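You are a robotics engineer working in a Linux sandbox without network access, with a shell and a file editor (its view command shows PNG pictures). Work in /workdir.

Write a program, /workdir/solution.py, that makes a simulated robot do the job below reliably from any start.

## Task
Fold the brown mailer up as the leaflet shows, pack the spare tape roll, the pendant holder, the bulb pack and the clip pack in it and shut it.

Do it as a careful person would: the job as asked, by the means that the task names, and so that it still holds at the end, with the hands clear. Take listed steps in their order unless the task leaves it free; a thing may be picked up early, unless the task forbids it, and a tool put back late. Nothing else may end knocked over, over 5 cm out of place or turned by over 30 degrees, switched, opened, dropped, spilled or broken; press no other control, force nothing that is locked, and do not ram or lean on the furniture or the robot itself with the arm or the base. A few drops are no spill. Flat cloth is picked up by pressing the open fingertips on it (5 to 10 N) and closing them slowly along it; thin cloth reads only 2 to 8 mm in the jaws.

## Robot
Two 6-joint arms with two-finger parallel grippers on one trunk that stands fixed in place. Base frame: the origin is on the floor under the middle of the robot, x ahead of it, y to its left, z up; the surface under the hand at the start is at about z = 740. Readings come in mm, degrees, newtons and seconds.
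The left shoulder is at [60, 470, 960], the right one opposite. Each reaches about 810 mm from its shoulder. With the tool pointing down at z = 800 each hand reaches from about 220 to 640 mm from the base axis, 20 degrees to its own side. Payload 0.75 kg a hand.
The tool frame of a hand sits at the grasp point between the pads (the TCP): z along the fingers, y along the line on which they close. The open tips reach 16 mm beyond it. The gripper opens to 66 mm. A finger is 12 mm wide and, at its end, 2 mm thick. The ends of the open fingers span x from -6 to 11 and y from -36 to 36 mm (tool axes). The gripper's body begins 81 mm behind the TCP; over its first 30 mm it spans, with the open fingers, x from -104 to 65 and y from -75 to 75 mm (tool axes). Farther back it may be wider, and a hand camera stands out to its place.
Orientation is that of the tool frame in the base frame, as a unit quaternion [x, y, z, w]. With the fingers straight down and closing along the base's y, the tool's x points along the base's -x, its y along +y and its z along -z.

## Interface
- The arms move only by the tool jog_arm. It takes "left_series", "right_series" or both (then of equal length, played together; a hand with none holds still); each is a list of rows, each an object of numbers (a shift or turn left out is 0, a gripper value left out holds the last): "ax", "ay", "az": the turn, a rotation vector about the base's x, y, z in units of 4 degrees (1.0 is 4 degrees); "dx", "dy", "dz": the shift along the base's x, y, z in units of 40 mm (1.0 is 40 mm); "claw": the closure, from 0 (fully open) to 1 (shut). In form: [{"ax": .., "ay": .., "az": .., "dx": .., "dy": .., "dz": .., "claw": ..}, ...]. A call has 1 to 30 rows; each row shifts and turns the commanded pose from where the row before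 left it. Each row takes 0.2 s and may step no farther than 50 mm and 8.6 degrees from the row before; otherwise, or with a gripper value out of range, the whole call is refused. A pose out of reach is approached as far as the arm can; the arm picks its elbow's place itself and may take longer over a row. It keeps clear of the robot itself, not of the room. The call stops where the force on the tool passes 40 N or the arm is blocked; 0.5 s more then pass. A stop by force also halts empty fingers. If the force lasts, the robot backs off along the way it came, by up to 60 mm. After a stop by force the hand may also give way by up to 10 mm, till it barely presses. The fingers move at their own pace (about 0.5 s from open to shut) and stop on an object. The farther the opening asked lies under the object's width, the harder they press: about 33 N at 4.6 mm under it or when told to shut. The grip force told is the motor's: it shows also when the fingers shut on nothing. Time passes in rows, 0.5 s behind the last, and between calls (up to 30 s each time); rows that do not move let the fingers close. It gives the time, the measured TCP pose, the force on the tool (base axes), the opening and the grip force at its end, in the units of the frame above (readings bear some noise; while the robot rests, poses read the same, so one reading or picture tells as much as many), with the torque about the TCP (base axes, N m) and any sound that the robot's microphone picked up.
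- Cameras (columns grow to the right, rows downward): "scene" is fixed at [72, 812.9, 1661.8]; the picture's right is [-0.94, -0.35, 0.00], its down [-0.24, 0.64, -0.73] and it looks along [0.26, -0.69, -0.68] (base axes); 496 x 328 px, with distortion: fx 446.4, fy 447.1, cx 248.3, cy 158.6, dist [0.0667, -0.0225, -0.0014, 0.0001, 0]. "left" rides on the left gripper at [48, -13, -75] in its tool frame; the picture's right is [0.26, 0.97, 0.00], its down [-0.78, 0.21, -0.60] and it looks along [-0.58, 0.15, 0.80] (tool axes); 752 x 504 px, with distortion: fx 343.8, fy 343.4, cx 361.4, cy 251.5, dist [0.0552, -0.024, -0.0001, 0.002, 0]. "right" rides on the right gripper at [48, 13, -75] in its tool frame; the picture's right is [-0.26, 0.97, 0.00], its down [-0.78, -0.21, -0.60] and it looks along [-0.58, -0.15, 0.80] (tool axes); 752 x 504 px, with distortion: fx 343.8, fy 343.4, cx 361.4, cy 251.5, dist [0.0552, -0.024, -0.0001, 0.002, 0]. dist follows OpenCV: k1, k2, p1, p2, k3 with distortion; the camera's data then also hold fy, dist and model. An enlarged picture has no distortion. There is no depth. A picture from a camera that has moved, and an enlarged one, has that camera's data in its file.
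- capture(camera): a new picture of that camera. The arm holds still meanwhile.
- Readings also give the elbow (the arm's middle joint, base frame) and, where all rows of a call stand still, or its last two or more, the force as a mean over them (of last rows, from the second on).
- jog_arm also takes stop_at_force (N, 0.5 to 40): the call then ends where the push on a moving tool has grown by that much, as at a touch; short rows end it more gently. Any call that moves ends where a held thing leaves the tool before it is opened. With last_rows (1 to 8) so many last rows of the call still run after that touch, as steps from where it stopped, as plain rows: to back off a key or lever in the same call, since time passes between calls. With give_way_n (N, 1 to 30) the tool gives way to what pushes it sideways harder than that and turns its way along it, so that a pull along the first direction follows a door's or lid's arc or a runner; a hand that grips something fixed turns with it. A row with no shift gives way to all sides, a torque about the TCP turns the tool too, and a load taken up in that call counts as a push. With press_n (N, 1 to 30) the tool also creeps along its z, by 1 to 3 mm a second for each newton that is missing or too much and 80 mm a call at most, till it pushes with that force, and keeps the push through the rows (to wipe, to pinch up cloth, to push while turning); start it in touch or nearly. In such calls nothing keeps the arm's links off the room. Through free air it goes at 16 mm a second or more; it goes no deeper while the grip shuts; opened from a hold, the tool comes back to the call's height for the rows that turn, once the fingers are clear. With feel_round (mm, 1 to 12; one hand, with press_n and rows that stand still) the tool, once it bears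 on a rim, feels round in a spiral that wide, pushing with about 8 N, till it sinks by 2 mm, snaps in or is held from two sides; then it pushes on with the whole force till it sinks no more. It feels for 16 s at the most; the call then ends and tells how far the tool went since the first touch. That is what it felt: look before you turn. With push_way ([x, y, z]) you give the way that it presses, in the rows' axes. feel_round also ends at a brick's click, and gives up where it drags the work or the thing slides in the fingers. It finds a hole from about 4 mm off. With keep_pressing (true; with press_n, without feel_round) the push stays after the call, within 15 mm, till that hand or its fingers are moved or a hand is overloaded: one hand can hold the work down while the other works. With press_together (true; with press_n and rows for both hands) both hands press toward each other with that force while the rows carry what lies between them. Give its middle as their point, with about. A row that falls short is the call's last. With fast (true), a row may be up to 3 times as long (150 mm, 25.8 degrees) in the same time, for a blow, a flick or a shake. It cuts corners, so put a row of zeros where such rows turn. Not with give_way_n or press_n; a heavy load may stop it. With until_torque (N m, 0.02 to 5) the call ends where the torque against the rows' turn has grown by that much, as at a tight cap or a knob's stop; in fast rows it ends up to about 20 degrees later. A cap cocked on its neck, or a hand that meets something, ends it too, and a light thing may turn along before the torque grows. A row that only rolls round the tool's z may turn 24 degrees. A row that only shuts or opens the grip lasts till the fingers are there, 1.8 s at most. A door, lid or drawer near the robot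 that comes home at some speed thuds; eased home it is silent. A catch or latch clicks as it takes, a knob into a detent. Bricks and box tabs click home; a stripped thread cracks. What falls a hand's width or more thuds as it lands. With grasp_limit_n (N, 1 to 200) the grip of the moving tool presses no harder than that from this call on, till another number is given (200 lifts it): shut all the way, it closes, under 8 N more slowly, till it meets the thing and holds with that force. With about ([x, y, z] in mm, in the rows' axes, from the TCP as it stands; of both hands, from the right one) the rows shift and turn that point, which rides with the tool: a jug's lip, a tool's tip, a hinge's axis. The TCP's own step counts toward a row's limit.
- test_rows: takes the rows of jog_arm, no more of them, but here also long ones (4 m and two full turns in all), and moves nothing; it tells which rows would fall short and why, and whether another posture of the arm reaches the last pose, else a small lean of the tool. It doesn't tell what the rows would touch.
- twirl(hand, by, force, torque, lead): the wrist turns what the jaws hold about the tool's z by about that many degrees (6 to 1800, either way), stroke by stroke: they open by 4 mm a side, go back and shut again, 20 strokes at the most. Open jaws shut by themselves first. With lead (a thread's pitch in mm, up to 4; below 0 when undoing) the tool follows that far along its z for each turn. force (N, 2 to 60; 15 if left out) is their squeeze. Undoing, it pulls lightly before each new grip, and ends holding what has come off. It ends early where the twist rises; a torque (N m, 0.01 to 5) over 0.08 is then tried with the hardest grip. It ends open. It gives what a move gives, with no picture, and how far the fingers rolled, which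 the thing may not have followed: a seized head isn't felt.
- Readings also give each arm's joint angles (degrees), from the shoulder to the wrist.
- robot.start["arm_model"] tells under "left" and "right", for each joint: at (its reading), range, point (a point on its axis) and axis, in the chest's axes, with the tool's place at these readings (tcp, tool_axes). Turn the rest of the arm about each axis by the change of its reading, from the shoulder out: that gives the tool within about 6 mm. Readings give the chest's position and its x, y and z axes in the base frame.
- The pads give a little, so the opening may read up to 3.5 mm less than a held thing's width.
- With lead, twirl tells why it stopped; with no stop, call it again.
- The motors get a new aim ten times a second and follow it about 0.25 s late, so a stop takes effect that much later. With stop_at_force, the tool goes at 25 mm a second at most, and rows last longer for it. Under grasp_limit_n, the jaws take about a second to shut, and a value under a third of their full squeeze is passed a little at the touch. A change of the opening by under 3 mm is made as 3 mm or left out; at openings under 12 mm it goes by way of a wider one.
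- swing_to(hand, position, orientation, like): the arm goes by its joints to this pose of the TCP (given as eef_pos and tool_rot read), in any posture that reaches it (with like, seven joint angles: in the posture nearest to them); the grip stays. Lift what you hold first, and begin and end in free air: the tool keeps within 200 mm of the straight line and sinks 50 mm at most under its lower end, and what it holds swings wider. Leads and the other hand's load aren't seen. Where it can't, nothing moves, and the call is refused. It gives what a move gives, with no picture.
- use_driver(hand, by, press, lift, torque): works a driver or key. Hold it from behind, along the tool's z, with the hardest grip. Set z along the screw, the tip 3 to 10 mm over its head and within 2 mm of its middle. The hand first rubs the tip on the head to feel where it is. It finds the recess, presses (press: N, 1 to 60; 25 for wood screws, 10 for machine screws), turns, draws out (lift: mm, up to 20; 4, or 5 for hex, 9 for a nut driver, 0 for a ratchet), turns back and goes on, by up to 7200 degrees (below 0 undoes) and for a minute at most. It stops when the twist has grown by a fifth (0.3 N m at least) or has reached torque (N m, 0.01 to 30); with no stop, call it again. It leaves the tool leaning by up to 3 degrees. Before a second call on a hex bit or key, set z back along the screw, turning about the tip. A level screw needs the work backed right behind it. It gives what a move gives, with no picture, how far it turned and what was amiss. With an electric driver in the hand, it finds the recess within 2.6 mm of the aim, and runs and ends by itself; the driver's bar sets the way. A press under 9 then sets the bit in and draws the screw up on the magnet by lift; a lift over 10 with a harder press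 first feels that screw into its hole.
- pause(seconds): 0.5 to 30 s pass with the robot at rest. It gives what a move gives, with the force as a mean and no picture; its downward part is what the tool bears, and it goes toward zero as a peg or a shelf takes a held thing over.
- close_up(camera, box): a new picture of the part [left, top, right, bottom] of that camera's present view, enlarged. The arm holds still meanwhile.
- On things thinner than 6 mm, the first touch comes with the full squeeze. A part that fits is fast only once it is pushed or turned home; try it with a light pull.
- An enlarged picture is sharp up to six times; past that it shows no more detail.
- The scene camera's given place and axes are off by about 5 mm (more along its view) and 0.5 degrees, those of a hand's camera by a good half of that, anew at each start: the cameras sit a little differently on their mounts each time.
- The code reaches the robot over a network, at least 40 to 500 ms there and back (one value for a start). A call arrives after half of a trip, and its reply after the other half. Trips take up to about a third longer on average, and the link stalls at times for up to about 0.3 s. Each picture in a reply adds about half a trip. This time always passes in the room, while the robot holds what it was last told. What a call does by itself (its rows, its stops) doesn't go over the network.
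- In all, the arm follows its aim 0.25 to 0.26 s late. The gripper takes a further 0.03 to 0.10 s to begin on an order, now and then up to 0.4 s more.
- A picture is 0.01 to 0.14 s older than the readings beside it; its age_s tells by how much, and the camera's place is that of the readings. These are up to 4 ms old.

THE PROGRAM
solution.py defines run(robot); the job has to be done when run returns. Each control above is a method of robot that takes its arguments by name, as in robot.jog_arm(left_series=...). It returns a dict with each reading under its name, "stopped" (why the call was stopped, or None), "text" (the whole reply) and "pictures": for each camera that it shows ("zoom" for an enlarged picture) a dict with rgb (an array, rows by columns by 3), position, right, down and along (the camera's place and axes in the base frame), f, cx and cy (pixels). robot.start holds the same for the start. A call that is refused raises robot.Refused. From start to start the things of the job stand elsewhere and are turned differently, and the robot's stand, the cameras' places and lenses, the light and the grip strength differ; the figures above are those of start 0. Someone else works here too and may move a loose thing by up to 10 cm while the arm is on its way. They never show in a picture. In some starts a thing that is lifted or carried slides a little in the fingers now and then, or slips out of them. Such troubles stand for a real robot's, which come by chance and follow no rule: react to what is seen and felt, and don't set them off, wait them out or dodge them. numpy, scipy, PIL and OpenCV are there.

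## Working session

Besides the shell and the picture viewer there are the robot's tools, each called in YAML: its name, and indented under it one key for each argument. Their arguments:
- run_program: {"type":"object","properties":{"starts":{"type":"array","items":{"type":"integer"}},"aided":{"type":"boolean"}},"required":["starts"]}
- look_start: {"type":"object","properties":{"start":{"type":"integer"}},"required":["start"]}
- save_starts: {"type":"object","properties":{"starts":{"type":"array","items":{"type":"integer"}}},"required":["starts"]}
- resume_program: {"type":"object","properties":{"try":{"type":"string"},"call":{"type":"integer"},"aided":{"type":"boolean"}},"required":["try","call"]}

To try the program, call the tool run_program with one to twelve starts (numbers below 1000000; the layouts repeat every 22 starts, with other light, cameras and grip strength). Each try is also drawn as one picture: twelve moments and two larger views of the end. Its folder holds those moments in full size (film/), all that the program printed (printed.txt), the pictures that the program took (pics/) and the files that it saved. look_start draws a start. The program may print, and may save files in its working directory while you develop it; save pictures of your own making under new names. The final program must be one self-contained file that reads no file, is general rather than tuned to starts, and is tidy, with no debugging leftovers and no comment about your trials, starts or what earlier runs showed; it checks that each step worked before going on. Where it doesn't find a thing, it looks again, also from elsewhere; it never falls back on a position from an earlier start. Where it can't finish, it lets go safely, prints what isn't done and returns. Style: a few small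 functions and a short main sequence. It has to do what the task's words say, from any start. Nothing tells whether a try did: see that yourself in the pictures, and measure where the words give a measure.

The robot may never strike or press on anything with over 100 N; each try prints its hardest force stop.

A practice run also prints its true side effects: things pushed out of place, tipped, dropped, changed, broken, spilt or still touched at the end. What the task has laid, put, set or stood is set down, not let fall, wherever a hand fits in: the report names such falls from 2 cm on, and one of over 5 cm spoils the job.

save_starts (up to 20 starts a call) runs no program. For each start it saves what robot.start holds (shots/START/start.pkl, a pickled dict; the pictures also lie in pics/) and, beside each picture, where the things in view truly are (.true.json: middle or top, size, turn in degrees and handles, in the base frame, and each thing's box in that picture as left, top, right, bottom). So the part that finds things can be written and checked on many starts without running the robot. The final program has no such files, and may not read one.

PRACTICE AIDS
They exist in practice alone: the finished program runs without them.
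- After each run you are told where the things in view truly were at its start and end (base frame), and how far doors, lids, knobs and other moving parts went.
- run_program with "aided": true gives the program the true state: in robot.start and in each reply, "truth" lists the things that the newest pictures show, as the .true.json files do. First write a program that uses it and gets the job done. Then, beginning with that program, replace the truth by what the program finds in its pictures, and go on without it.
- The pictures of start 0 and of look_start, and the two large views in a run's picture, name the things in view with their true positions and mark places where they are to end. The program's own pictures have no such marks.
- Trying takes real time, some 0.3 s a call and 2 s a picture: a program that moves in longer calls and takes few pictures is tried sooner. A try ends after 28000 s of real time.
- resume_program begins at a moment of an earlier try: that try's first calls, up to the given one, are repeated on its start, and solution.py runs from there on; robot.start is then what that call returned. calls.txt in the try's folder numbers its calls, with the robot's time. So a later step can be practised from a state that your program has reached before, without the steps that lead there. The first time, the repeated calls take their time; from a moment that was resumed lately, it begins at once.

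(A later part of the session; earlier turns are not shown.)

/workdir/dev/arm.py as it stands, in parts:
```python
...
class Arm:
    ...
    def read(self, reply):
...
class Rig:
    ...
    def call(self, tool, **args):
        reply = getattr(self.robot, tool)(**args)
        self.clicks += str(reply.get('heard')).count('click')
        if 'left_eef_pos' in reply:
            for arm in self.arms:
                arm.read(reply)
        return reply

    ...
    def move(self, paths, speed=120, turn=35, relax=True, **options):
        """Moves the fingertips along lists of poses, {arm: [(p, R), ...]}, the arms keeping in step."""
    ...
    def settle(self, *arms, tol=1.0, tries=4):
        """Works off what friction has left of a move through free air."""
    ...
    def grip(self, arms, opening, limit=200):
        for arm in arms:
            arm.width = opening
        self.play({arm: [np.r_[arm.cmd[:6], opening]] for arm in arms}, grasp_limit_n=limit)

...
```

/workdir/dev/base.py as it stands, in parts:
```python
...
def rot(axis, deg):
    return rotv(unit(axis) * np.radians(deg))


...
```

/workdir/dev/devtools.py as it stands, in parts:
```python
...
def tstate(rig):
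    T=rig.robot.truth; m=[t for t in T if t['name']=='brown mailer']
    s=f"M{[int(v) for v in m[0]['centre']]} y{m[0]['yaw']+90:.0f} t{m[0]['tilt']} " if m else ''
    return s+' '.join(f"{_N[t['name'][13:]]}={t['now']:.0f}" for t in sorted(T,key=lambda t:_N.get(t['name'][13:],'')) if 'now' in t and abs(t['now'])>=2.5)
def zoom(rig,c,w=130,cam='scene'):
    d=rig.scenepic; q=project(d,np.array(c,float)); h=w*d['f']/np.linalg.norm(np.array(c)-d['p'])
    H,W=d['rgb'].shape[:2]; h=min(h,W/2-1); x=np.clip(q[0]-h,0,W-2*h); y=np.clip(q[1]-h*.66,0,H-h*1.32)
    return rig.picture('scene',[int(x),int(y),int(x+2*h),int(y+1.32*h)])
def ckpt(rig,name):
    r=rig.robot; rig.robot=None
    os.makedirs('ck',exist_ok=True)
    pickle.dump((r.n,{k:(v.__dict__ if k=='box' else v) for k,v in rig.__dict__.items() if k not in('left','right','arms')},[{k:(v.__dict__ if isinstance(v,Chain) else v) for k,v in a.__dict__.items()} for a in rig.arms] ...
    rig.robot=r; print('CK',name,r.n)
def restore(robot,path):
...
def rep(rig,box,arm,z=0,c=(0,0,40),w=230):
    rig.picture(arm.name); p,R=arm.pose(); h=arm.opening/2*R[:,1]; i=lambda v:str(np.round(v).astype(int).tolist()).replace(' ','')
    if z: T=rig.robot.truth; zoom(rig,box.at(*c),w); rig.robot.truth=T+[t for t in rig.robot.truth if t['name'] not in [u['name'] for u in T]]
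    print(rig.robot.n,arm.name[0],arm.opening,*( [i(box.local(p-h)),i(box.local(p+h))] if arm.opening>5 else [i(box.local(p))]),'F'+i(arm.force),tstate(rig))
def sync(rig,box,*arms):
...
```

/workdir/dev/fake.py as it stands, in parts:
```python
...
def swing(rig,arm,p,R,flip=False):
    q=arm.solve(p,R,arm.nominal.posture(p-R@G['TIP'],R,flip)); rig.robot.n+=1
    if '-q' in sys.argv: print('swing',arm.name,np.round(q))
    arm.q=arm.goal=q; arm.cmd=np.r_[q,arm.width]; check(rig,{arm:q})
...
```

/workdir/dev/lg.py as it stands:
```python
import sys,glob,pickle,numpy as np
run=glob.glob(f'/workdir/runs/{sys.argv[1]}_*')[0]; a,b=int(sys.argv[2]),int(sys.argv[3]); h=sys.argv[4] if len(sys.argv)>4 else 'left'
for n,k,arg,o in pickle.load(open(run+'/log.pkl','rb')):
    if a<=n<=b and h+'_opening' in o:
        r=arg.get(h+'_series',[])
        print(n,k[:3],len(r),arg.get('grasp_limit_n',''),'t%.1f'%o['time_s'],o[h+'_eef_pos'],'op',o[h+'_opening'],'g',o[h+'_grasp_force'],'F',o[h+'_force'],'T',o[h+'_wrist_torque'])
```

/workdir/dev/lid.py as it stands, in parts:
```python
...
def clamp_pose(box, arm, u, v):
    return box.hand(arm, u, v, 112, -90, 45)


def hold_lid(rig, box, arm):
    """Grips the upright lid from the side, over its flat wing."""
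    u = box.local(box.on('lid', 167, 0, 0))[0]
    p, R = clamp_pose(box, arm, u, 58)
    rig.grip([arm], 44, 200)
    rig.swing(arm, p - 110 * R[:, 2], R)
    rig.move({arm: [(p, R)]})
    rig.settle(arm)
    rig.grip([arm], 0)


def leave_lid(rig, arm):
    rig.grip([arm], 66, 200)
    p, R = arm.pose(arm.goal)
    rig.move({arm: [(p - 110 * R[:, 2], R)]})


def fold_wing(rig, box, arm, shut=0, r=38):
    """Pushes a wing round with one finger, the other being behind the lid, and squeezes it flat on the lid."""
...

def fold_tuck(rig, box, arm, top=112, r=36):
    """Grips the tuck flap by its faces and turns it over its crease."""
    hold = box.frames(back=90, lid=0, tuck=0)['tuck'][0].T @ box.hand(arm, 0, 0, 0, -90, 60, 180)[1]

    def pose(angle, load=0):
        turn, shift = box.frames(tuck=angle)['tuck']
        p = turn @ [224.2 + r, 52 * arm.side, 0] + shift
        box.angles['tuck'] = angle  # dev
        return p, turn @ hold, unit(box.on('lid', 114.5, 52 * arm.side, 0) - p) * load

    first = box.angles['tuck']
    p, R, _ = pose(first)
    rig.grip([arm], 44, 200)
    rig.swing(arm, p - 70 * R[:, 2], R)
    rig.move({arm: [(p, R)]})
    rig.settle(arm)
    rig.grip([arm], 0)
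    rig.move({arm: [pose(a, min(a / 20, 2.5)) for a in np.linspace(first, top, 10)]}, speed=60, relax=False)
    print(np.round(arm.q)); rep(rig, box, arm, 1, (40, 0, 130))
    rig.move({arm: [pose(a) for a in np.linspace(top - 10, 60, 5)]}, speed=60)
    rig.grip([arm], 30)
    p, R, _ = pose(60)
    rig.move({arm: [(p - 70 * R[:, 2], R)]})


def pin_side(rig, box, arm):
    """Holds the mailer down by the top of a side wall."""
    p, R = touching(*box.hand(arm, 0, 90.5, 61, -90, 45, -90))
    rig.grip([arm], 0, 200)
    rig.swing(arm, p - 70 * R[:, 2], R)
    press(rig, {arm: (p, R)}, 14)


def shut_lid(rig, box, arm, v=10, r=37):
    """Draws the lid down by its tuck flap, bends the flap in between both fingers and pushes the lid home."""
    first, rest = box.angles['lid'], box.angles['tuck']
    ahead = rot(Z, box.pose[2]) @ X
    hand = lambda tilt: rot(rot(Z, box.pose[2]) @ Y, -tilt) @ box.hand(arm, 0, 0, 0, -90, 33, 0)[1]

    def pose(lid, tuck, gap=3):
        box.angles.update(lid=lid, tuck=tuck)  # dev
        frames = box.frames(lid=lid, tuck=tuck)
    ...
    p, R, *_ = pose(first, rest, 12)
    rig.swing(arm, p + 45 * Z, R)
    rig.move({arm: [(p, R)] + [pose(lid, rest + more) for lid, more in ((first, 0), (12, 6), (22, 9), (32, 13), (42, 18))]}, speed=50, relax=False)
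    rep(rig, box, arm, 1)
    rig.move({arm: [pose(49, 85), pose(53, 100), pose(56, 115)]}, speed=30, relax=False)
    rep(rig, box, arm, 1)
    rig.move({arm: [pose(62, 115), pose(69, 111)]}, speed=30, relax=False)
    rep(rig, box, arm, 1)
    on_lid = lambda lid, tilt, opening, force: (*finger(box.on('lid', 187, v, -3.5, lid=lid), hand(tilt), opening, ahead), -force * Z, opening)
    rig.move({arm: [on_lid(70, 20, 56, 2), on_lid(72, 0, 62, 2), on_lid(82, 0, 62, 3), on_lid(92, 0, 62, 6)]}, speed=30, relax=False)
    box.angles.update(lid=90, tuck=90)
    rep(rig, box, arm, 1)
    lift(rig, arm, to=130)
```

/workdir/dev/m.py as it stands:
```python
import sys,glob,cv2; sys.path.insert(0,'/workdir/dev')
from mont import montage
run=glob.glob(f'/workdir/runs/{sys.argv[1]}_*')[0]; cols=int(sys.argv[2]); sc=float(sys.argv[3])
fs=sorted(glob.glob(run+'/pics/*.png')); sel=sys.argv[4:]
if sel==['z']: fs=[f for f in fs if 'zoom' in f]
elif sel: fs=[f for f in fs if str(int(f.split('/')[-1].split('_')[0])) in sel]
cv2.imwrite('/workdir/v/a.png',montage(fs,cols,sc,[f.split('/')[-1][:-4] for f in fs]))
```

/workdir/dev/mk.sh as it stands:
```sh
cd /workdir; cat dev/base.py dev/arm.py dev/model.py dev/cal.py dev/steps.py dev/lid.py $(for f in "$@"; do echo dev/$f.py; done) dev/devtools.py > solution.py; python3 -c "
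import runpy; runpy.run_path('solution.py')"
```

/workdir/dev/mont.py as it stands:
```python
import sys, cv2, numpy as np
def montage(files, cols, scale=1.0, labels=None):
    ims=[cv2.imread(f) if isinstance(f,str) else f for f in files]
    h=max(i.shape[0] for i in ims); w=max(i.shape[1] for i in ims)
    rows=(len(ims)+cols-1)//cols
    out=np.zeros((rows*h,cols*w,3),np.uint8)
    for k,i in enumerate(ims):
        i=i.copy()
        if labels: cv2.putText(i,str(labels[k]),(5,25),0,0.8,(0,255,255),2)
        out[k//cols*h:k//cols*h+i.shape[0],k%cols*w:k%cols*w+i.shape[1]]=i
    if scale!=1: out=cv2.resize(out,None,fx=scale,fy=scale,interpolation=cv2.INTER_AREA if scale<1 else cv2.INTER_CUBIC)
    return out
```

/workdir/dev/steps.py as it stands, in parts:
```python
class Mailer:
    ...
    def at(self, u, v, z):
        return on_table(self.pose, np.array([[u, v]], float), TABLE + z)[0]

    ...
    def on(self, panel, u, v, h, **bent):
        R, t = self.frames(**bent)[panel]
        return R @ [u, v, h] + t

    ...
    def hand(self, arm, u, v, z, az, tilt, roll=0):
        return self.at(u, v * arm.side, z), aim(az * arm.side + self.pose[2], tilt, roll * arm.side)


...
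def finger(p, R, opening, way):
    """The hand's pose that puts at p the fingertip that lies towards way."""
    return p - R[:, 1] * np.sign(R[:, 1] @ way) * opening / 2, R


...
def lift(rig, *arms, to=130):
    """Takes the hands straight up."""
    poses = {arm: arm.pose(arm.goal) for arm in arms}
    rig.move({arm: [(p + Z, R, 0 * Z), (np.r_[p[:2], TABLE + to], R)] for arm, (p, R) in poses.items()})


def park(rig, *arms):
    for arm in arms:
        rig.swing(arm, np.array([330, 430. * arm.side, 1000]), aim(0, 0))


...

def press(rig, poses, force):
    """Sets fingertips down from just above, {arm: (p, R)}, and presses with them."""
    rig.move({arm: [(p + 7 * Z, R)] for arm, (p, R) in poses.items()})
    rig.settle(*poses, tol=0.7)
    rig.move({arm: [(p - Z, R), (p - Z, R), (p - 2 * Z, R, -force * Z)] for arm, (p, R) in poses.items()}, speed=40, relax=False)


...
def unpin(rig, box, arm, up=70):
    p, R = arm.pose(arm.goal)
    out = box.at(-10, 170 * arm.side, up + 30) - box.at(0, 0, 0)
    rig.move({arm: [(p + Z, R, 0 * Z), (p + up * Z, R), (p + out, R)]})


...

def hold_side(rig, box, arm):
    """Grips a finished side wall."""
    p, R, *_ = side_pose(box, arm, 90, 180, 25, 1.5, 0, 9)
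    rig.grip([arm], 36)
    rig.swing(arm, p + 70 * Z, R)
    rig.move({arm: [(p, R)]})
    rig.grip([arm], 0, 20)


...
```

resume_program:
  try: "059_start13"
  call: 708
  aided: true

```text
start 13: the program ran to its end; ended at 1143 s after 79 calls; force stops 0; side effects: spares left roll is still touched; sp holder does not stay where it was left; picture: runs/060_start13/film.png
truly, at the start (base frame, mm): brown mailer middle [342.0, -2.0, 741.0], turned -79.0 degrees; spare tape roll middle [335.0, 346.0, 748.0], turned 62.0 degrees; brown mailer inside top [346.0, -1.0, 743.0], turned -79.0 degrees; pendant holder middle [542.0, 233.0, 756.0], turned -69.0 degrees; bulb pack middle [413.0, -310.0, 755.0], turned -80.0 degrees; clip pack middle [509.0, -315.0, 751.0], turned -84.0 degrees; brown mailer right outer wall middle [366.0, -122.0, 741.0], turned to -0.0 degrees (shut 90.0, open 0.0); brown mailer right front ear middle [282.0, -131.0, 741.0], turned to -0.0 degrees (shut 90.0, open 0.0); brown mailer right wall top middle [372.0, -154.0, 741.0], turned to 0.0 degrees (shut 90.0, open 0.0); brown mailer right inner wall middle [378.0, -185.0, 741.0], turned to 0.0 degrees (shut 90.0, open 0.0); brown mailer right back ear middle [447.0, -98.0, 741.0], turned to 0.0 degrees (shut 90.0, open 0.0); brown mailer front wall middle [259.0, -18.0, 741.0], turned to 0.0 degrees (shut 90.0, open 0.0); brown mailer back wall middle [427.0, 14.0, 741.0], turned to -0.0 degrees (shut 90.0, open 0.0); brown mailer right lid wing middle [529.0, -71.0, 741.0], turned to 0.0 degrees (shut 90.0, open 0.0); brown mailer left front ear middle [238.0, 95.0, 741.0], turned to -0.0 degrees (shut 90.0, open 0.0); brown mailer left outer wall middle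 [319.0, 118.0, 741.0], turned to -0.0 degrees (shut 90.0, open 0.0)
truly, at the end (base frame, mm): brown mailer middle [407.0, -5.0, 747.0], turned -87.0 degrees; spare tape roll middle [429.0, 27.0, 755.0], turned 5.0 degrees; brown mailer inside top [411.0, -4.0, 749.0], turned -87.0 degrees; pendant holder middle [437.0, -40.0, 767.0], turned -128.0 degrees; bulb pack middle [385.0, 26.0, 762.0], turned 95.0 degrees; clip pack middle [392.0, -36.0, 762.0], turned 94.0 degrees; brown mailer left wall top middle [402.0, 89.0, 800.0], turned to 89.8 degrees (shut 90.0, open 0.0); brown mailer left outer wall middle [402.0, 90.0, 771.0], turned to 89.5 degrees (shut 90.0, open 0.0); brown mailer left inner wall middle [402.0, 83.0, 771.0], turned to 89.5 degrees (shut 90.0, open 0.0); brown mailer left front ear middle [370.0, 85.0, 769.0], turned to 89.5 degrees (shut 90.0, open 0.0); brown mailer left lid wing middle [439.0, 82.0, 857.0], turned to 103.2 degrees (shut 90.0, open 0.0); brown mailer lid middle [464.0, 6.0, 860.0], turned to -1.3 degrees (shut 90.0, open 0.0); brown mailer back wall middle [464.0, 1.0, 776.0], turned to 90.1 degrees (shut 90.0, open 0.0); brown mailer front wall middle [350.0, -6.0, 776.0], turned to 89.5 degrees (shut 90.0, open 0.0); brown mailer tuck flap middle [449.0, 10.0, 934.0], turned to 40.1 degrees (shut 90.0, open 0.0); brown mailer right lid wing middle [448.0, -73.0, 866.0], turned to 99.5 degrees (shut 90.0, open 0.0)
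truly, parts that move: brown mailer right outer wall turns from 90 (shut) to 0 (open) degrees: -0 at the start, -0 to 89.6 on the way, 89.5 at the end; brown mailer right front ear turns from 90 (shut) to 0 (open) degrees: -0 at the start, -0 to 89.5 on the way, 89.5 at the end; brown mailer right wall top turns from 90 (shut) to 0 (open) degrees: 0 at the start, 0 to 95 on the way, 93.7 at the end; brown mailer right inner wall turns from 90 (shut) to 0 (open) degrees: 0 at the start, 0 to 85.6 on the way, 85.6 at the end; brown mailer right back ear turns from 90 (shut) to 0 (open) degrees: 0 at the start, 0 to 89.5 on the way, 89.5 at the end; brown mailer front wall turns from 90 (shut) to 0 (open) degrees: 0 at the start, 0 to 89.5 on the way, 89.5 at the end; brown mailer back wall turns from 90 (shut) to 0 (open) degrees: -0 at the start, -0 to 91.2 on the way, 90.1 at the end; brown mailer right lid wing turns from 90 (shut) to 0 (open) degrees: 0 at the start, -0.3 to 172 on the way, 99.5 at the end
717 sync [389.6  -5.    0.2] 0 back=89 bearR=90 fearR=90 front=89 innerL=89 innerR=85 outerL=90 outerR=90 topL=90 topR=95
[ 40.  42. 118. 159.  83. -97.]
727 r 2.1 [29,-54,156] F[-5,-1,4] M[410, -7, 741] y2 t0 back=90 bearR=90 front=89 innerR=86 lid=8 outerR=90 topR=94 tuck=102
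739 sync [404.8  -5.8   2.4] 0 back=91 fearL=90 fearR=90 front=89 innerL=89 innerR=86 outerL=90 outerR=90 topL=90 topR=94 tuck=52
CK tuck 739
751 l 44.8 [10,77,117] [55,76,116] F[-5,6,1] M[401, -8, 741] y4 t0 innerL=89 innerR=86 outerL=90 outerR=90 topL=90 topR=94 tuck=52 wingL=102
753 l 23.0 [32,51,114] [55,51,114] F[-7,6,1] M[402, -8, 742] y3 t0 innerL=89 innerR=86 outerL=90 outerR=90 topL=90 topR=94 tuck=52 wingL=150
755 l 6.7 [48,50,114] [54,50,114] F[-2,1,-1] M[402, -7, 742] y3 t0 bearR=90 innerL=89 innerR=86 outerR=90 topL=90 topR=94 tuck=49 wingL=172
761 r 47.7 [57,-73,117] [9,-73,117] F[-2,-3,2] M[403, -7, 742] y3 t0 bearR=90 innerL=89 innerR=86 outerR=90 topL=90 topR=94 tuck=49 wingL=172 wingR=112
763 r 20.9 [56,-53,116] [36,-53,116] F[-7,-6,2] M[403, -7, 742] y3 t0 bearR=90 innerL=89 innerR=86 outerR=90 topL=90 topR=94 tuck=49 wingL=172 wingR=154
765 r 7.2 [54,-51,116] [47,-51,116] F[-5,-4,-2] M[401, -7, 742] y2 t0 back=90 bearL=90 bearR=90 innerL=90 topL=90 topR=94 tuck=40 wingL=172 wingR=172
778 sync [407.4  -5.    3.4] 0 back=90 fearL=90 fearR=90 front=90 innerL=90 innerR=86 outerL=90 outerR=90 topL=90 topR=94 tuck=40 wingL=103 wingR=100
CK creased 778
['main:961', 'shut_lid:944', 'swing:216', 'solve:151'] <run_path>.Failed: the right hand cannot reach [484.  10. 991.] [ 40.  55.  18.  26.  88. -47.]
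```

```bash
cd /workdir
python3 - <<'E'
s=open('dev/steps.py').read()
a=s.index('def hold_side'); b=s.index("ITEMS = ")
s=s[:a]+'''def hold_side(rig, box, arm, u=-4, goal=None):
    """Grips a finished side wall and, given a goal, slides the mailer there."""
    pose = lambda: (box.at(u, 89.9 * arm.side, 34), rot(rot(Z, box.pose[2]) @ Y, -24) @ box.hand(arm, 0, 0, 0, -90, 0, -90)[1])
    p, R = pose()
    rig.grip([arm], 30, 200)
    rig.swing(arm, p + 70 * Z, R)
    rig.move({arm: [(p + 35 * Z, R)]})
    rig.settle(arm)
    rig.move({arm: [(p, R)]})
    rig.grip([arm], 0, 20)
    if goal is not None:
        box.pose = np.array(goal, float)
        rig.move({arm: [pose()]}, speed=50, turn=20)
        rig.settle(arm)


def leave_side(rig, arm):
    rig.grip([arm], 30, 200)
    p, R = arm.pose(arm.goal)
    rig.move({arm: [(p - 85 * R[:, 2], R)]})


'''+s[b:]
s=s.replace("def press(rig, poses, force):","def press(rig, poses, force, sideways=0):").replace("(p - 2 * Z, R, -force * Z)]","(p - 2 * Z, R, sideways - force * Z)]")
open('dev/steps.py','w').write(s)
s=open('dev/lid.py').read()
s=s.replace("box.hand(arm, u, v, 112, -90, 45)","box.hand(arm, u, v, 104, -90, 53)").replace("clamp_pose(box, arm, u, 58)","clamp_pose(box, arm, u, 70)")
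s=s.replace("press(rig, {arm: (p, R)}, 14)","press(rig, {arm: (p, R)}, 18, rot(Z, box.pose[2]) @ Y * -2.5 * arm.side)").replace("v=10, r=37","v=35, r=37")
s=s.replace("print(np.round(arm.q)); ","").replace("top=112, r=36","top=118, r=36")
s=s.replace("    on_lid = lambda","    box.angles.update(lid=90, tuck=90)\n    on_lid = lambda").replace("    box.angles.update(lid=90, tuck=90)\n    rep","    rep")
open('dev/lid.py','w').write(s)
E
cat > dev/exp31.py <<'E'
def main(robot):
    rig=restore(robot,'/workdir/runs/059_start13/ck_packed.pkl'); box=rig.box; L,R=rig.arms
    hold_side(rig,box,L,-25,(372,0,0)); sync(rig,box,R)
    fold_tuck(rig,box,R); leave_side(rig,L); sync(rig,box); ckpt(rig,'tuck')
    hold_lid(rig,box,R); fold_wing(rig,box,L); leave_lid(rig,R); fold_wing(rig,box,R); leave_lid(rig,L); leave_lid(rig,R)
    box.angles.update(wingL=100,wingR=100); sync(rig,box); ckpt(rig,'creased')
    pin_side(rig,box,L); rep(rig,box,L); shut_lid(rig,box,R); park(rig,R); unpin(rig,box,L,20); sync(rig,box); zoom(rig,box.at(0,0,40),200)
E
sh dev/mk.sh exp31 && python3 dev/fake.py -q
```

```text
swing left [ 60.  27.  95. -28.  50.  74.]
swing right [24. 18. 99. 71. 59. 78.]
swing right [  21.   21.  106.   67.   56. -108.]
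swing left [  18.   27.  102.   67.   56. -118.]
swing right [  18.   28.  100.   68.   57. -112.]
swing left [ 29.  19. 117.  68.  42. -27.]
swing right [ 45.  44.  40.  24.  74. -44.]
swing right [  8. -14. 113.   1.  82.  12.]
dry ok, rows 184
  main:972/leave_side:808 ldummy-tuck-6
  main:973/hold_lid:873 rfinger-wingR-5
  main:973/fold_wing:900 lfinger-lid-3 lfinger-wingL-3 rfinger-lid-3 rfinger-wingR-3
  main:973/fold_wing:902 lfinger-lid-7 lfinger-wingL-7 rfinger-lid-7 rfinger-wingR-7
```

```bash
cd /workdir && sed -i 's/def hold_side(rig, box, arm, u=-4, goal=None):/def hold_side(rig, box, arm, lean=24, goal=None):/; s/(box.at(u, 89.9 \* arm.side, 34), rot(rot(Z, box.pose\[2\]) @ Y, -24)/(box.at(-4, 89.9 * arm.side, 36), rot(rot(Z, box.pose[2]) @ Y, -lean)/; s/    rig.swing(arm, p + 70 \* Z, R)\n    rig.move({arm: \[(p + 35/XX/' dev/steps.py && python3 - <<'E'
s=open('/workdir/dev/steps.py').read()
s=s.replace("    rig.swing(arm, p + 70 * Z, R)\n    rig.move({arm: [(p + 35 * Z, R)]})","    rig.swing(arm, p - 95 * R[:, 2], R)\n    rig.move({arm: [(p - 45 * R[:, 2], R)]})")
open('/workdir/dev/steps.py','w').write(s)
E
sed -i 's/hold_side(rig,box,L,-25,/hold_side(rig,box,L,38,/' dev/exp31.py; sh dev/mk.sh exp31 && python3 dev/fake.py -q
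```

```text
swing left [ 70.  24. 105. -50.  50. 100.]
swing right [24. 18. 99. 71. 59. 78.]
swing right [  21.   21.  106.   67.   56. -108.]
swing left [  18.   27.  102.   67.   56. -118.]
swing right [  18.   28.  100.   68.   57. -112.]
swing left [ 29.  19. 117.  68.  42. -27.]
swing right [ 45.  44.  40.  24.  74. -44.]
swing right [  8. -14. 113.   1.  82.  12.]
dry ok, rows 185
  main:971/hold_side:800 lfinger-outerL-2 lfinger-topL0 lfinger-innerL0
  main:971/hold_side:803 lfinger-outerL-3 lfinger-topL0 lfinger-innerL0
  main:973/hold_lid:873 rfinger-wingR-5
  main:973/fold_wing:900 lfinger-lid-3 lfinger-wingL-3 rfinger-lid-3 rfinger-wingR-3
  main:973/fold_wing:902 lfinger-lid-7 lfinger-wingL-7 rfinger-lid-7 rfinger-wingR-7
```

resume_program:
  try: "059_start13"
  call: 708
  aided: true

```text
start 13: the program ran to its end; ended at 1179 s after 103 calls; force stops 1, the hardest at 44 N; side effects: spares lid is still touched; spares flap is still touched; spares left roll is still touched; picture: runs/061_start13/film.png
truly, at the start (base frame, mm): brown mailer middle [342.0, -2.0, 741.0], turned -79.0 degrees; spare tape roll middle [335.0, 346.0, 748.0], turned 62.0 degrees; brown mailer inside top [346.0, -1.0, 743.0], turned -79.0 degrees; pendant holder middle [542.0, 233.0, 756.0], turned -69.0 degrees; bulb pack middle [413.0, -310.0, 755.0], turned -80.0 degrees; clip pack middle [509.0, -315.0, 751.0], turned -84.0 degrees; brown mailer right outer wall middle [366.0, -122.0, 741.0], turned to -0.0 degrees (shut 90.0, open 0.0); brown mailer right front ear middle [282.0, -131.0, 741.0], turned to -0.0 degrees (shut 90.0, open 0.0); brown mailer right wall top middle [372.0, -154.0, 741.0], turned to 0.0 degrees (shut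 90.0, open 0.0); brown mailer right inner wall middle [378.0, -185.0, 741.0], turned to 0.0 degrees (shut 90.0, open 0.0); brown mailer right back ear middle [447.0, -98.0, 741.0], turned to 0.0 degrees (shut 90.0, open 0.0); brown mailer front wall middle [259.0, -18.0, 741.0], turned to 0.0 degrees (shut 90.0, open 0.0); brown mailer back wall middle [427.0, 14.0, 741.0], turned to -0.0 degrees (shut 90.0, open 0.0); brown mailer right lid wing middle [529.0, -71.0, 741.0], turned to 0.0 degrees (shut 90.0, open 0.0); brown mailer left front ear middle [238.0, 95.0, 741.0], turned to -0.0 degrees (shut 90.0, open 0.0); brown mailer left outer wall middle [319.0, 118.0, 741.0], turned to -0.0 degrees (shut 90.0, open 0.0)
truly, at the end (base frame, mm): brown mailer middle [383.0, 1.0, 742.0], turned -90.0 degrees; spare tape roll middle [409.0, 32.0, 752.0], turned 1.0 degrees; brown mailer inside top [387.0, 1.0, 743.0], turned -90.0 degrees; pendant holder middle [413.0, -37.0, 759.0], turned -130.0 degrees; bulb pack middle [366.0, 32.0, 758.0], turned 91.0 degrees; clip pack middle [369.0, -30.0, 754.0], turned 91.0 degrees; brown mailer left wall top middle [383.0, 91.0, 800.0], turned to 88.7 degrees (shut 90.0, open 0.0); brown mailer tuck flap middle [366.0, 1.0, 893.0], turned to 76.4 degrees (shut 90.0, open 0.0); brown mailer left lid wing middle [395.0, 78.0, 841.0], turned to 103.2 degrees (shut 90.0, open 0.0); brown mailer left outer wall middle [383.0, 94.0, 771.0], turned to 89.5 degrees (shut 90.0, open 0.0); brown mailer left inner wall middle [383.0, 87.0, 771.0], turned to 90.6 degrees (shut 90.0, open 0.0); brown mailer lid middle [415.0, 1.0, 849.0], turned to 24.3 degrees (shut 90.0, open 0.0); brown mailer left back ear middle [414.0, 91.0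, 769.0], turned to 89.5 degrees (shut 90.0, open 0.0); brown mailer left front ear middle [351.0, 91.0, 769.0], turned to 89.5 degrees (shut 90.0, open 0.0); brown mailer right lid wing middle [396.0, -78.0, 841.0], turned to 99.3 degrees (shut 90.0, open 0.0); brown mailer front wall middle [326.0, 0.0, 770.0], turned to 89.5 degrees (shut 90.0, open 0.0)
truly, parts that move: brown mailer right outer wall turns from 90 (shut) to 0 (open) degrees: -0 at the start, -0 to 89.6 on the way, 89.5 at the end; brown mailer right front ear turns from 90 (shut) to 0 (open) degrees: -0 at the start, -0 to 89.5 on the way, 89.5 at the end; brown mailer right wall top turns from 90 (shut) to 0 (open) degrees: 0 at the start, 0 to 95 on the way, 93.7 at the end; brown mailer right inner wall turns from 90 (shut) to 0 (open) degrees: 0 at the start, 0 to 85.6 on the way, 85.6 at the end; brown mailer right back ear turns from 90 (shut) to 0 (open) degrees: 0 at the start, 0 to 89.5 on the way, 89.5 at the end; brown mailer front wall turns from 90 (shut) to 0 (open) degrees: 0 at the start, 0 to 89.5 on the way, 89.5 at the end; brown mailer back wall turns from 90 (shut) to 0 (open) degrees: -0 at the start, -0 to 91.3 on the way, 91.3 at the end; brown mailer right lid wing turns from 90 (shut) to 0 (open) degrees: 0 at the start, -0.3 to 172 on the way, 99.3 at the end
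727 sync [372.6  -1.6   0.4] 0 back=89 bearL=90 front=89 innerL=90 innerR=86 outerL=90 topL=90 topR=94
738 r 1.9 [28,-53,153] F[-4,0,8] M[373, -2, 742] y1 t0 back=89 fearL=90 front=89 innerL=90 innerR=86 outerR=90 topL=90 topR=94 tuck=118
752 sync [373.4  -2.    0.9] 0 bearR=90 fearL=90 fearR=90 front=89 innerR=86 outerL=90 outerR=90 topL=89 topR=94 tuck=59
CK tuck 752
763 l 44.3 [15,77,107] [59,77,107] F[-4,5,2] M[373, -4, 742] y2 t0 bearL=90 innerL=91 innerR=86 outerL=90 outerR=90 topL=89 topR=94 wingL=102
765 l 22.0 [38,50,105] [60,50,105] F[-6,5,2] M[375, -3, 742] y1 t0 bearL=90 bearR=90 innerL=91 outerL=90 topL=89 topR=94 tuck=59 wingL=152
767 l 6.3 [50,50,105] [57,50,105] F[-2,1,-1] M[373, -4, 742] y2 t0 bearL=90 bearR=90 innerR=86 outerR=90 topL=89 topR=94 tuck=59 wingL=172
773 r 44.8 [60,-75,108] [15,-75,108] F[-5,-5,1] M[374, -4, 742] y2 t0 bearR=90 innerL=91 innerR=86 outerR=90 topL=89 topR=94 tuck=59 wingL=172 wingR=111
775 r 20.1 [61,-51,106] [41,-51,106] F[-6,-6,2] M[375, -4, 742] y3 t0 bearL=90 bearR=90 innerL=91 innerR=86 topL=89 topR=94 tuck=59 wingL=172 wingR=156
777 r 7.2 [58,-50,105] [51,-50,105] F[-2,-2,0] M[374, -4, 742] y2 t0 back=90 bearL=90 bearR=90 innerL=91 topL=89 topR=94 tuck=59 wingL=172 wingR=172
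790 sync [384.2   0.6  -0.1] 0 back=90 fearL=90 front=90 innerL=91 innerR=86 outerL=90 outerR=90 topL=89 topR=94 tuck=59 wingL=103 wingR=100
CK creased 790
799 l 0.0 [0,90,61] F[3,-3,29] M[384, 1, 742] y0 t0 back=90 fearL=90 front=90 innerL=91 outerL=90 topL=89 tuck=59 wingL=103 wingR=99
804 r 65.9 [23,31,129] [-43,32,128] F[4,2,5] M[384, 1, 741] y0 t0 back=91 fearL=90 front=90 innerL=91 lid=26 outerL=90 topL=89 tuck=61 wingL=103 wingR=99
807 r 48.5 [25,31,129] [-19,32,108] F[7,10,3] M[384, 1, 741] y0 t0 back=91 fearL=90 front=90 innerL=91 lid=23 outerL=90 topL=89 tuck=93 wingL=103 wingR=99
810 r 49.8 [13,30,117] [-26,32,87] F[0,1,14] M[384, 1, 741] y0 t0 back=91 fearL=90 front=90 innerL=91 lid=37 outerL=90 topL=89 tuck=97 wingL=103 wingR=99
  !stopped 811 stopped in row 12 (right hand): the force on the tool passed its limit at 44 N (the readin
['main:975', 'shut_lid:966', 'move:264', 'play:254'] <run_path>.Failed: a move was stopped: stopped in row 12 (right hand): the force on the tool passed its limit at 44 N (the readings are from after the
```

```bash
cd /workdir && ls runs/061_start13/pics/*.png | xargs -n1 basename | tail -8 | tr '\n' ' '; python3 dev/lg.py 061 800 811 right; python3 dev/m.py 061 3 0.62 $(ls runs/061_start13/pics/*.png | xargs -n1 basename | tail -7 | head -6| cut -d_ -f1)
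```

```text
861_scene.png 870_left.png 874_right.png 875_zoom.png 877_right.png 878_zoom.png 880_right.png 881_zoom.png 800 jog 1 200 t1163.5 [331.8, -429.6, 1016.2] op 65.7 g 0.0 F [3.6, 0.3, -1.3] T [-0.03, -0.03, 0.02]
801 swi 0  t1166.0 [453.7, 28.4, 1004.8] op 65.7 g 0.1 F [-9.2, -9.2, -3.9] T [0.04, -0.08, -0.08]
802 jog 19  t1170.4 [376.3, 24.6, 883.8] op 65.9 g 0.9 F [3.9, 1.5, 5.2] T [-0.14, -0.06, 0.12]
805 jog 8  t1173.4 [385.7, 22.6, 869.4] op 48.5 g 16.0 F [7.4, 10.4, 2.7] T [0.03, -0.35, 0.16]
808 jog 4  t1175.2 [380.8, 22.4, 855.3] op 49.8 g 14.1 F [-0.3, 1.2, 14.4] T [0.06, -0.61, -0.07]
811 jog 12  t1178.7 [381.5, 21.9, 867.6] op 64.2 g 16.6 F [1.3, 2.3, 6.2] T [-2.0, -0.64, -0.3]
```

View /workdir/v/a.png

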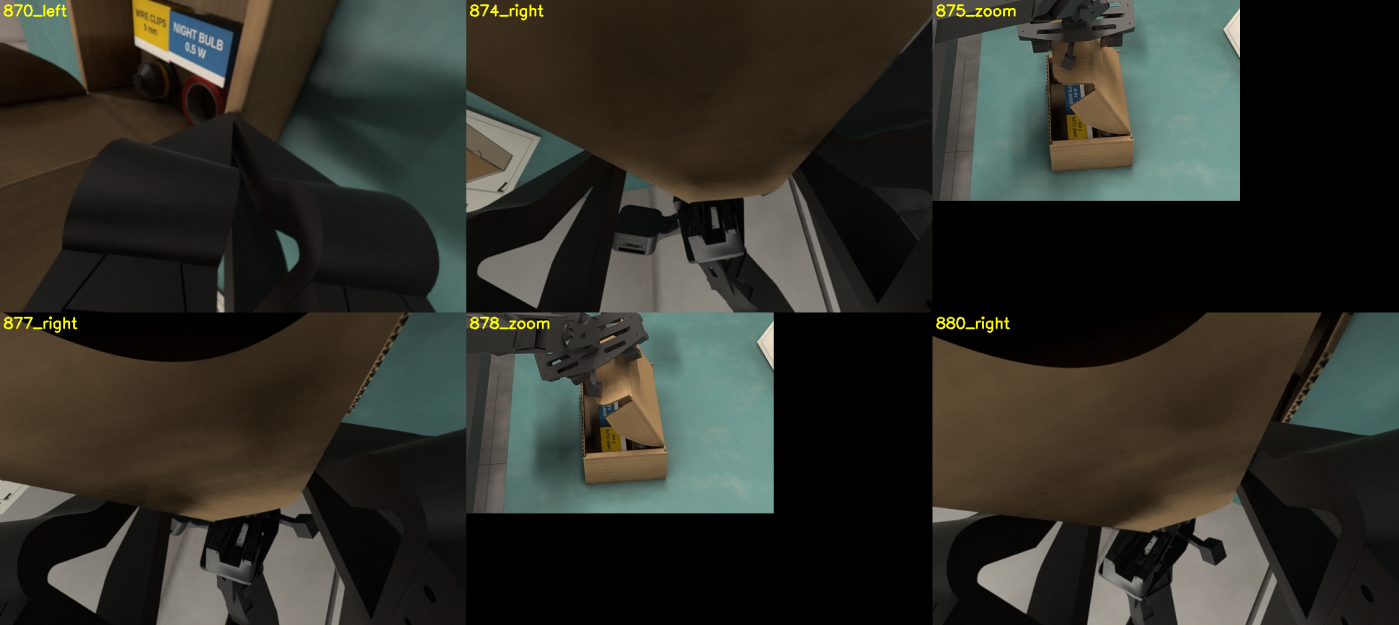

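```bash
cd /workdir
python3 - <<'E'
s=open('dev/lid.py').read()
a=s.index('def shut_lid')
s=s[:a]+'''def shut_lid(rig, box, arm, v=35):
    """Draws the lid down by its tuck flap, bends the flap in between both fingers and pushes the lid home."""
    first, rest = box.angles['lid'], box.angles['tuck']
    ahead = rot(Z, box.pose[2]) @ X
    hand = lambda tilt: rot(np.cross(Z, ahead), -tilt) @ box.hand(arm, 0, 0, 0, -90, 22)[1]

    def pose(lid, tuck, reach=33, opening=None, gap=2.5):
        box.angles.update(lid=lid, tuck=tuck)  # dev
        frames = box.frames(lid=lid, tuck=tuck)
        front, rear = box.on('tuck', 224.2 + reach, v, -gap, lid=lid, tuck=tuck), box.on('lid', 196, v, -2.5, lid=lid)
        span = rear - front
        tilt = max(np.degrees(np.arctan2(span[2], span @ ahead)), 0)
        opening = opening or np.linalg.norm(span)
        force = frames['tuck'][0][:, 2] * (2.65 * max(tuck - rest, 0) / reach + lid / 100) + frames['lid'][0][:, 2] * tilt / 30
        return *finger(front, hand(tilt), opening, -ahead), force, opening

    rig.grip([arm], 20, 200)
    p, R, *_ = pose(first, rest, 8, 20, 14)
    rig.swing(arm, p + 40 * Z, R)
    rig.move({arm: [(p, R)]})
    rig.settle(arm)
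    rig.move({arm: [pose(lid, rest + 2, 10, 20) for lid in np.linspace(first, 49, 6)]}, speed=50, relax=False)
    rep(rig, box, arm)
    rig.move({arm: [pose(50, rest + 8)]}, speed=30, relax=False)
    rep(rig, box, arm)
    rig.move({arm: [pose(52, 85), pose(54, 100), pose(56, 116)]}, speed=30, relax=False)
    rep(rig, box, arm, 1)
    rig.move({arm: [pose(63, 116), pose(71, 111)]}, speed=30, relax=False)
    rep(rig, box, arm, 1)
    box.angles.update(lid=90, tuck=90)
    on_lid = lambda lid, tilt, opening, force: (*finger(box.on('lid', 196, v, -3.5, lid=lid), hand(tilt), opening, ahead), -force * Z, opening)
    rig.move({arm: [on_lid(72, 20, 50, 2), on_lid(74, 0, 56, 2), on_lid(82, 0, 56, 3), on_lid(92, 0, 56, 6)]}, speed=30, relax=False)
    rep(rig, box, arm, 1)
    lift(rig, arm, to=130)
'''
open('dev/lid.py','w').write(s)
E
cat > dev/exp32.py <<'E'
def main(robot):
    rig=restore(robot,'/workdir/runs/061_start13/ck_creased.pkl'); box=rig.box; L,R=rig.arms
    pin_side(rig,box,L); rep(rig,box,L); shut_lid(rig,box,R); park(rig,R); unpin(rig,box,L,20); sync(rig,box); rig.call('pause',seconds=30); zoom(rig,box.at(0,0,40),200); print(tstate(rig))
E
sh dev/mk.sh exp32 && python3 dev/fake.py -q
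```

```text
swing left [ 28.  21. 115.  67.  43. -26.]
['main:975', 'shut_lid:957', 'swing:49', 'solve:151'] sol.Failed: the right hand cannot reach [454.  35. 965.] [ 47.  53.  24.  15.  88. -39.]
dry ok, rows 8
```

resume_program:
  try: "061_start13"
  call: 790
  aided: true

```text
start 13: the program ran to its end; ended at 1164 s after 10 calls; force stops 0; side effects: spares left roll is still touched; picture: runs/062_start13/film.png
truly, at the start (base frame, mm): brown mailer middle [342.0, -2.0, 741.0], turned -79.0 degrees; spare tape roll middle [335.0, 346.0, 748.0], turned 62.0 degrees; brown mailer inside top [346.0, -1.0, 743.0], turned -79.0 degrees; pendant holder middle [542.0, 233.0, 756.0], turned -69.0 degrees; bulb pack middle [413.0, -310.0, 755.0], turned -80.0 degrees; clip pack middle [509.0, -315.0, 751.0], turned -84.0 degrees; brown mailer right outer wall middle [366.0, -122.0, 741.0], turned to -0.0 degrees (shut 90.0, open 0.0); brown mailer right front ear middle [282.0, -131.0, 741.0], turned to -0.0 degrees (shut 90.0, open 0.0); brown mailer right wall top middle [372.0, -154.0, 741.0], turned to 0.0 degrees (shut 90.0, open 0.0); brown mailer right inner wall middle [378.0, -185.0, 741.0], turned to 0.0 degrees (shut 90.0, open 0.0); brown mailer right back ear middle [447.0, -98.0, 741.0], turned to 0.0 degrees (shut 90.0, open 0.0); brown mailer front wall middle [259.0, -18.0, 741.0], turned to 0.0 degrees (shut 90.0, open 0.0); brown mailer back wall middle [427.0, 14.0, 741.0], turned to -0.0 degrees (shut 90.0, open 0.0); brown mailer right lid wing middle [529.0, -71.0, 741.0], turned to 0.0 degrees (shut 90.0, open 0.0); brown mailer left front ear middle [238.0, 95.0, 741.0], turned to -0.0 degrees (shut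 90.0, open 0.0); brown mailer left outer wall middle [319.0, 118.0, 741.0], turned to -0.0 degrees (shut 90.0, open 0.0)
truly, at the end (base frame, mm): brown mailer middle [384.0, 1.0, 742.0], turned -90.0 degrees; spare tape roll middle [410.0, 31.0, 752.0], turned 1.0 degrees; brown mailer inside top [388.0, 1.0, 743.0], turned -90.0 degrees; pendant holder middle [414.0, -37.0, 759.0], turned -131.0 degrees; bulb pack middle [367.0, 32.0, 758.0], turned 90.0 degrees; clip pack middle [370.0, -30.0, 754.0], turned 91.0 degrees; brown mailer left wall top middle [384.0, 91.0, 800.0], turned to 88.7 degrees (shut 90.0, open 0.0); brown mailer left outer wall middle [384.0, 94.0, 771.0], turned to 89.5 degrees (shut 90.0, open 0.0); brown mailer left inner wall middle [384.0, 87.0, 771.0], turned to 90.6 degrees (shut 90.0, open 0.0); brown mailer left lid wing middle [421.0, 78.0, 856.0], turned to 103.3 degrees (shut 90.0, open 0.0); brown mailer lid middle [441.0, 1.0, 855.0], turned to -1.3 degrees (shut 90.0, open 0.0); brown mailer back wall middle [440.0, 1.0, 771.0], turned to 90.1 degrees (shut 90.0, open 0.0); brown mailer tuck flap middle [421.0, 1.0, 923.0], turned to 59.2 degrees (shut 90.0, open 0.0); brown mailer right lid wing middle [420.0, -78.0, 856.0], turned to 99.4 degrees (shut 90.0, open 0.0); brown mailer right wall top middle [384.0, -89.0, 800.0], turned to 93.7 degrees (shut 90.0, open 0.0); brown mailer right inner wall middle [384.0, -86.0, 771.0], turned to 85.6 degrees (shut 90.0, open 0.0)
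truly, parts that move: brown mailer right outer wall turns from 90 (shut) to 0 (open) degrees: -0 at the start, -0 to 89.6 on the way, 89.5 at the end; brown mailer right front ear turns from 90 (shut) to 0 (open) degrees: -0 at the start, -0 to -0 on the way, -0 at the end; brown mailer right wall top turns from 90 (shut) to 0 (open) degrees: 0 at the start, 0 to 95 on the way, 93.7 at the end; brown mailer right inner wall turns from 90 (shut) to 0 (open) degrees: 0 at the start, 0 to 85.6 on the way, 85.6 at the end; brown mailer right back ear turns from 90 (shut) to 0 (open) degrees: 0 at the start, 0 to 0 on the way, 0 at the end; brown mailer front wall turns from 90 (shut) to 0 (open) degrees: 0 at the start, 0 to 0 on the way, 0 at the end; brown mailer back wall turns from 90 (shut) to 0 (open) degrees: -0 at the start, -0 to 90.4 on the way, 90.1 at the end; brown mailer right lid wing turns from 90 (shut) to 0 (open) degrees: 0 at the start, -0.3 to 172 on the way, 99.4 at the end
799 l 0.0 [0,91,61] F[3,-3,30] M[384, 1, 742] y0 t0 back=90 innerL=91 innerR=86 outerL=90 topL=89 topR=94 tuck=59 wingL=103 wingR=99
['main:975', 'shut_lid:957', 'swing:216', 'solve:151'] <run_path>.Failed: the right hand cannot reach [454.  35. 965.] [ 47.  53.  24.  15.  88. -39.]
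```

```bash
cd /workdir && python3 - <<'E'
s=open('dev/lid.py').read()
s=s.replace("hand = lambda tilt: rot(np.cross(Z, ahead), -tilt) @ box.hand(arm, 0, 0, 0, -90, 22)[1]","hand = lambda tilt, lean=22: rot(np.cross(Z, ahead), -tilt) @ box.hand(arm, 0, 0, 0, -90, lean)[1]")
s=s.replace("return *finger(front, hand(tilt), opening, -ahead)","return *finger(front, hand(tilt, np.interp(lid, [5, 45], [42, 22])), opening, -ahead)")
s=s.replace("opening=None, gap=2.5","opening=None, gap=3.5").replace("196, v, -2.5,","196, v, -3.5,")
open('dev/lid.py','w').write(s)
E
sh dev/mk.sh exp32 && python3 dev/fake.py -q
```

```text
swing left [ 28.  21. 115.  67.  43. -26.]
swing right [ 42.  41.  52.  35.  62. -55.]
swing right [  8. -14. 113.   1.  82.  12.]

dry ok, rows 67
```

resume_program:
  try: "061_start13"
  call: 790
  aided: true

```text
start 13: the program ran to its end; ended at 1232 s after 42 calls; force stops 0; side effects: none; picture: runs/063_start13/film.png
truly, at the start (base frame, mm): brown mailer middle [342.0, -2.0, 741.0], turned -79.0 degrees; spare tape roll middle [335.0, 346.0, 748.0], turned 62.0 degrees; brown mailer inside top [346.0, -1.0, 743.0], turned -79.0 degrees; pendant holder middle [542.0, 233.0, 756.0], turned -69.0 degrees; bulb pack middle [413.0, -310.0, 755.0], turned -80.0 degrees; clip pack middle [509.0, -315.0, 751.0], turned -84.0 degrees; brown mailer right outer wall middle [366.0, -122.0, 741.0], turned to -0.0 degrees (shut 90.0, open 0.0); brown mailer right front ear middle [282.0, -131.0, 741.0], turned to -0.0 degrees (shut 90.0, open 0.0); brown mailer right wall top middle [372.0, -154.0, 741.0], turned to 0.0 degrees (shut 90.0, open 0.0); brown mailer right inner wall middle [378.0, -185.0, 741.0], turned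 to 0.0 degrees (shut 90.0, open 0.0); brown mailer right back ear middle [447.0, -98.0, 741.0], turned to 0.0 degrees (shut 90.0, open 0.0); brown mailer front wall middle [259.0, -18.0, 741.0], turned to 0.0 degrees (shut 90.0, open 0.0); brown mailer back wall middle [427.0, 14.0, 741.0], turned to -0.0 degrees (shut 90.0, open 0.0); brown mailer right lid wing middle [529.0, -71.0, 741.0], turned to 0.0 degrees (shut 90.0, open 0.0); brown mailer left front ear middle [238.0, 95.0, 741.0], turned to -0.0 degrees (shut 90.0, open 0.0); brown mailer left outer wall middle [319.0, 118.0, 741.0], turned to -0.0 degrees (shut 90.0, open 0.0)
truly, at the end (base frame, mm): brown mailer left wall top middle [384.0, 94.0, 800.0], turned to 90.5 degrees (shut 90.0, open 0.0); brown mailer right wall top middle [412.0, -84.0, 799.0], turned to 93.7 degrees (shut 90.0, open 0.0); brown mailer left outer wall middle [384.0, 98.0, 771.0], turned to 89.5 degrees (shut 90.0, open 0.0); brown mailer left front ear middle [353.0, 89.0, 769.0], turned to 89.5 degrees (shut 90.0, open 0.0); brown mailer left inner wall middle [385.0, 91.0, 771.0], turned to 88.8 degrees (shut 90.0, open 0.0); brown mailer right outer wall middle [412.0, -87.0, 771.0], turned to 89.5 degrees (shut 90.0, open 0.0); brown mailer left lid wing middle [387.0, 82.0, 776.0], turned to 103.1 degrees (shut 90.0, open 0.0); brown mailer right inner wall middle [411.0, -80.0, 771.0], turned to 85.6 degrees (shut 90.0, open 0.0); brown mailer right lid wing middle [411.0, -72.0, 776.0], turned to 99.3 degrees (shut 90.0, open 0.0)
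truly, parts that move: brown mailer right outer wall turns from 90 (shut) to 0 (open) degrees: -0 at the start, -0 to 89.5 on the way, 89.5 at the end; brown mailer right front ear turns from 90 (shut) to 0 (open) degrees: -0 at the start, -0 to 89.5 on the way, 89.5 at the end; brown mailer right wall top turns from 90 (shut) to 0 (open) degrees: 0 at the start, 0 to 93.7 on the way, 93.7 at the end; brown mailer right inner wall turns from 90 (shut) to 0 (open) degrees: 0 at the start, 0 to 85.6 on the way, 85.6 at the end; brown mailer right back ear turns from 90 (shut) to 0 (open) degrees: 0 at the start, 0 to 0 on the way, 0 at the end; brown mailer front wall turns from 90 (shut) to 0 (open) degrees: 0 at the start, 0 to 89.5 on the way, 89.3 at the end; brown mailer back wall turns from 90 (shut) to 0 (open) degrees: -0 at the start, -0 to 91.3 on the way, 90.9 at the end; brown mailer right lid wing turns from 90 (shut) to 0 (open) degrees: 0 at the start, 0 to 99.5 on the way, 99.3 at the end
798 l 0.0 [1,93,61] F[5,-1,29] M[384, 1, 745] y0 t2 back=90 innerL=91 innerR=86 outerL=90 topL=89 topR=94 tuck=59 wingL=103 wingR=100
807 r 20.1 [-15,33,135] [-35,33,135] F[0,2,4] M[383, 2, 742] y0 t0 back=91 innerL=91 innerR=86 lid=47 outerL=89 topL=89 topR=94 tuck=59 wingL=103 wingR=99
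809 r 55.5 [1,32,120] [-55,33,120] F[1,1,4] M[383, 2, 742] y0 t0 back=91 innerL=91 innerR=86 lid=49 outerL=90 topL=89 topR=94 tuck=72 wingL=103 wingR=99
812 r 39.1 [10,25,115] [-24,26,95] F[-5,5,4] M[398, 5, 741] y9 t0 back=86 front=90 innerL=89 lid=56 outerL=90 topL=90 topR=94 tuck=116 wingL=103 wingR=99
815 r 39.0 [-1,24,93] [-30,25,67] F[-6,2,4] M[398, 5, 741] y9 t0 back=86 front=90 innerL=89 lid=73 outerL=90 topL=90 topR=94 tuck=116 wingL=103 wingR=99
818 r 56.2 [-25,31,59] [-81,30,59] F[-1,-2,12] M[398, 5, 741] y9 t0 back=91 fearL=90 front=89 innerL=89 lid=92 outerL=90 topL=90 tuck=88 wingL=103 wingR=99
830 sync [398.    5.2   8.7] 0 back=91 fearL=90 fearR=90 front=89 innerL=89 innerR=86 lid=91 outerL=90 outerR=90 topL=90 topR=94 tuck=88 wingL=103 wingR=99
fearL=90 fearR=90 innerL=89 innerR=86 outerL=90 outerR=90 topL=90 topR=94 wingL=103 wingR=99
```

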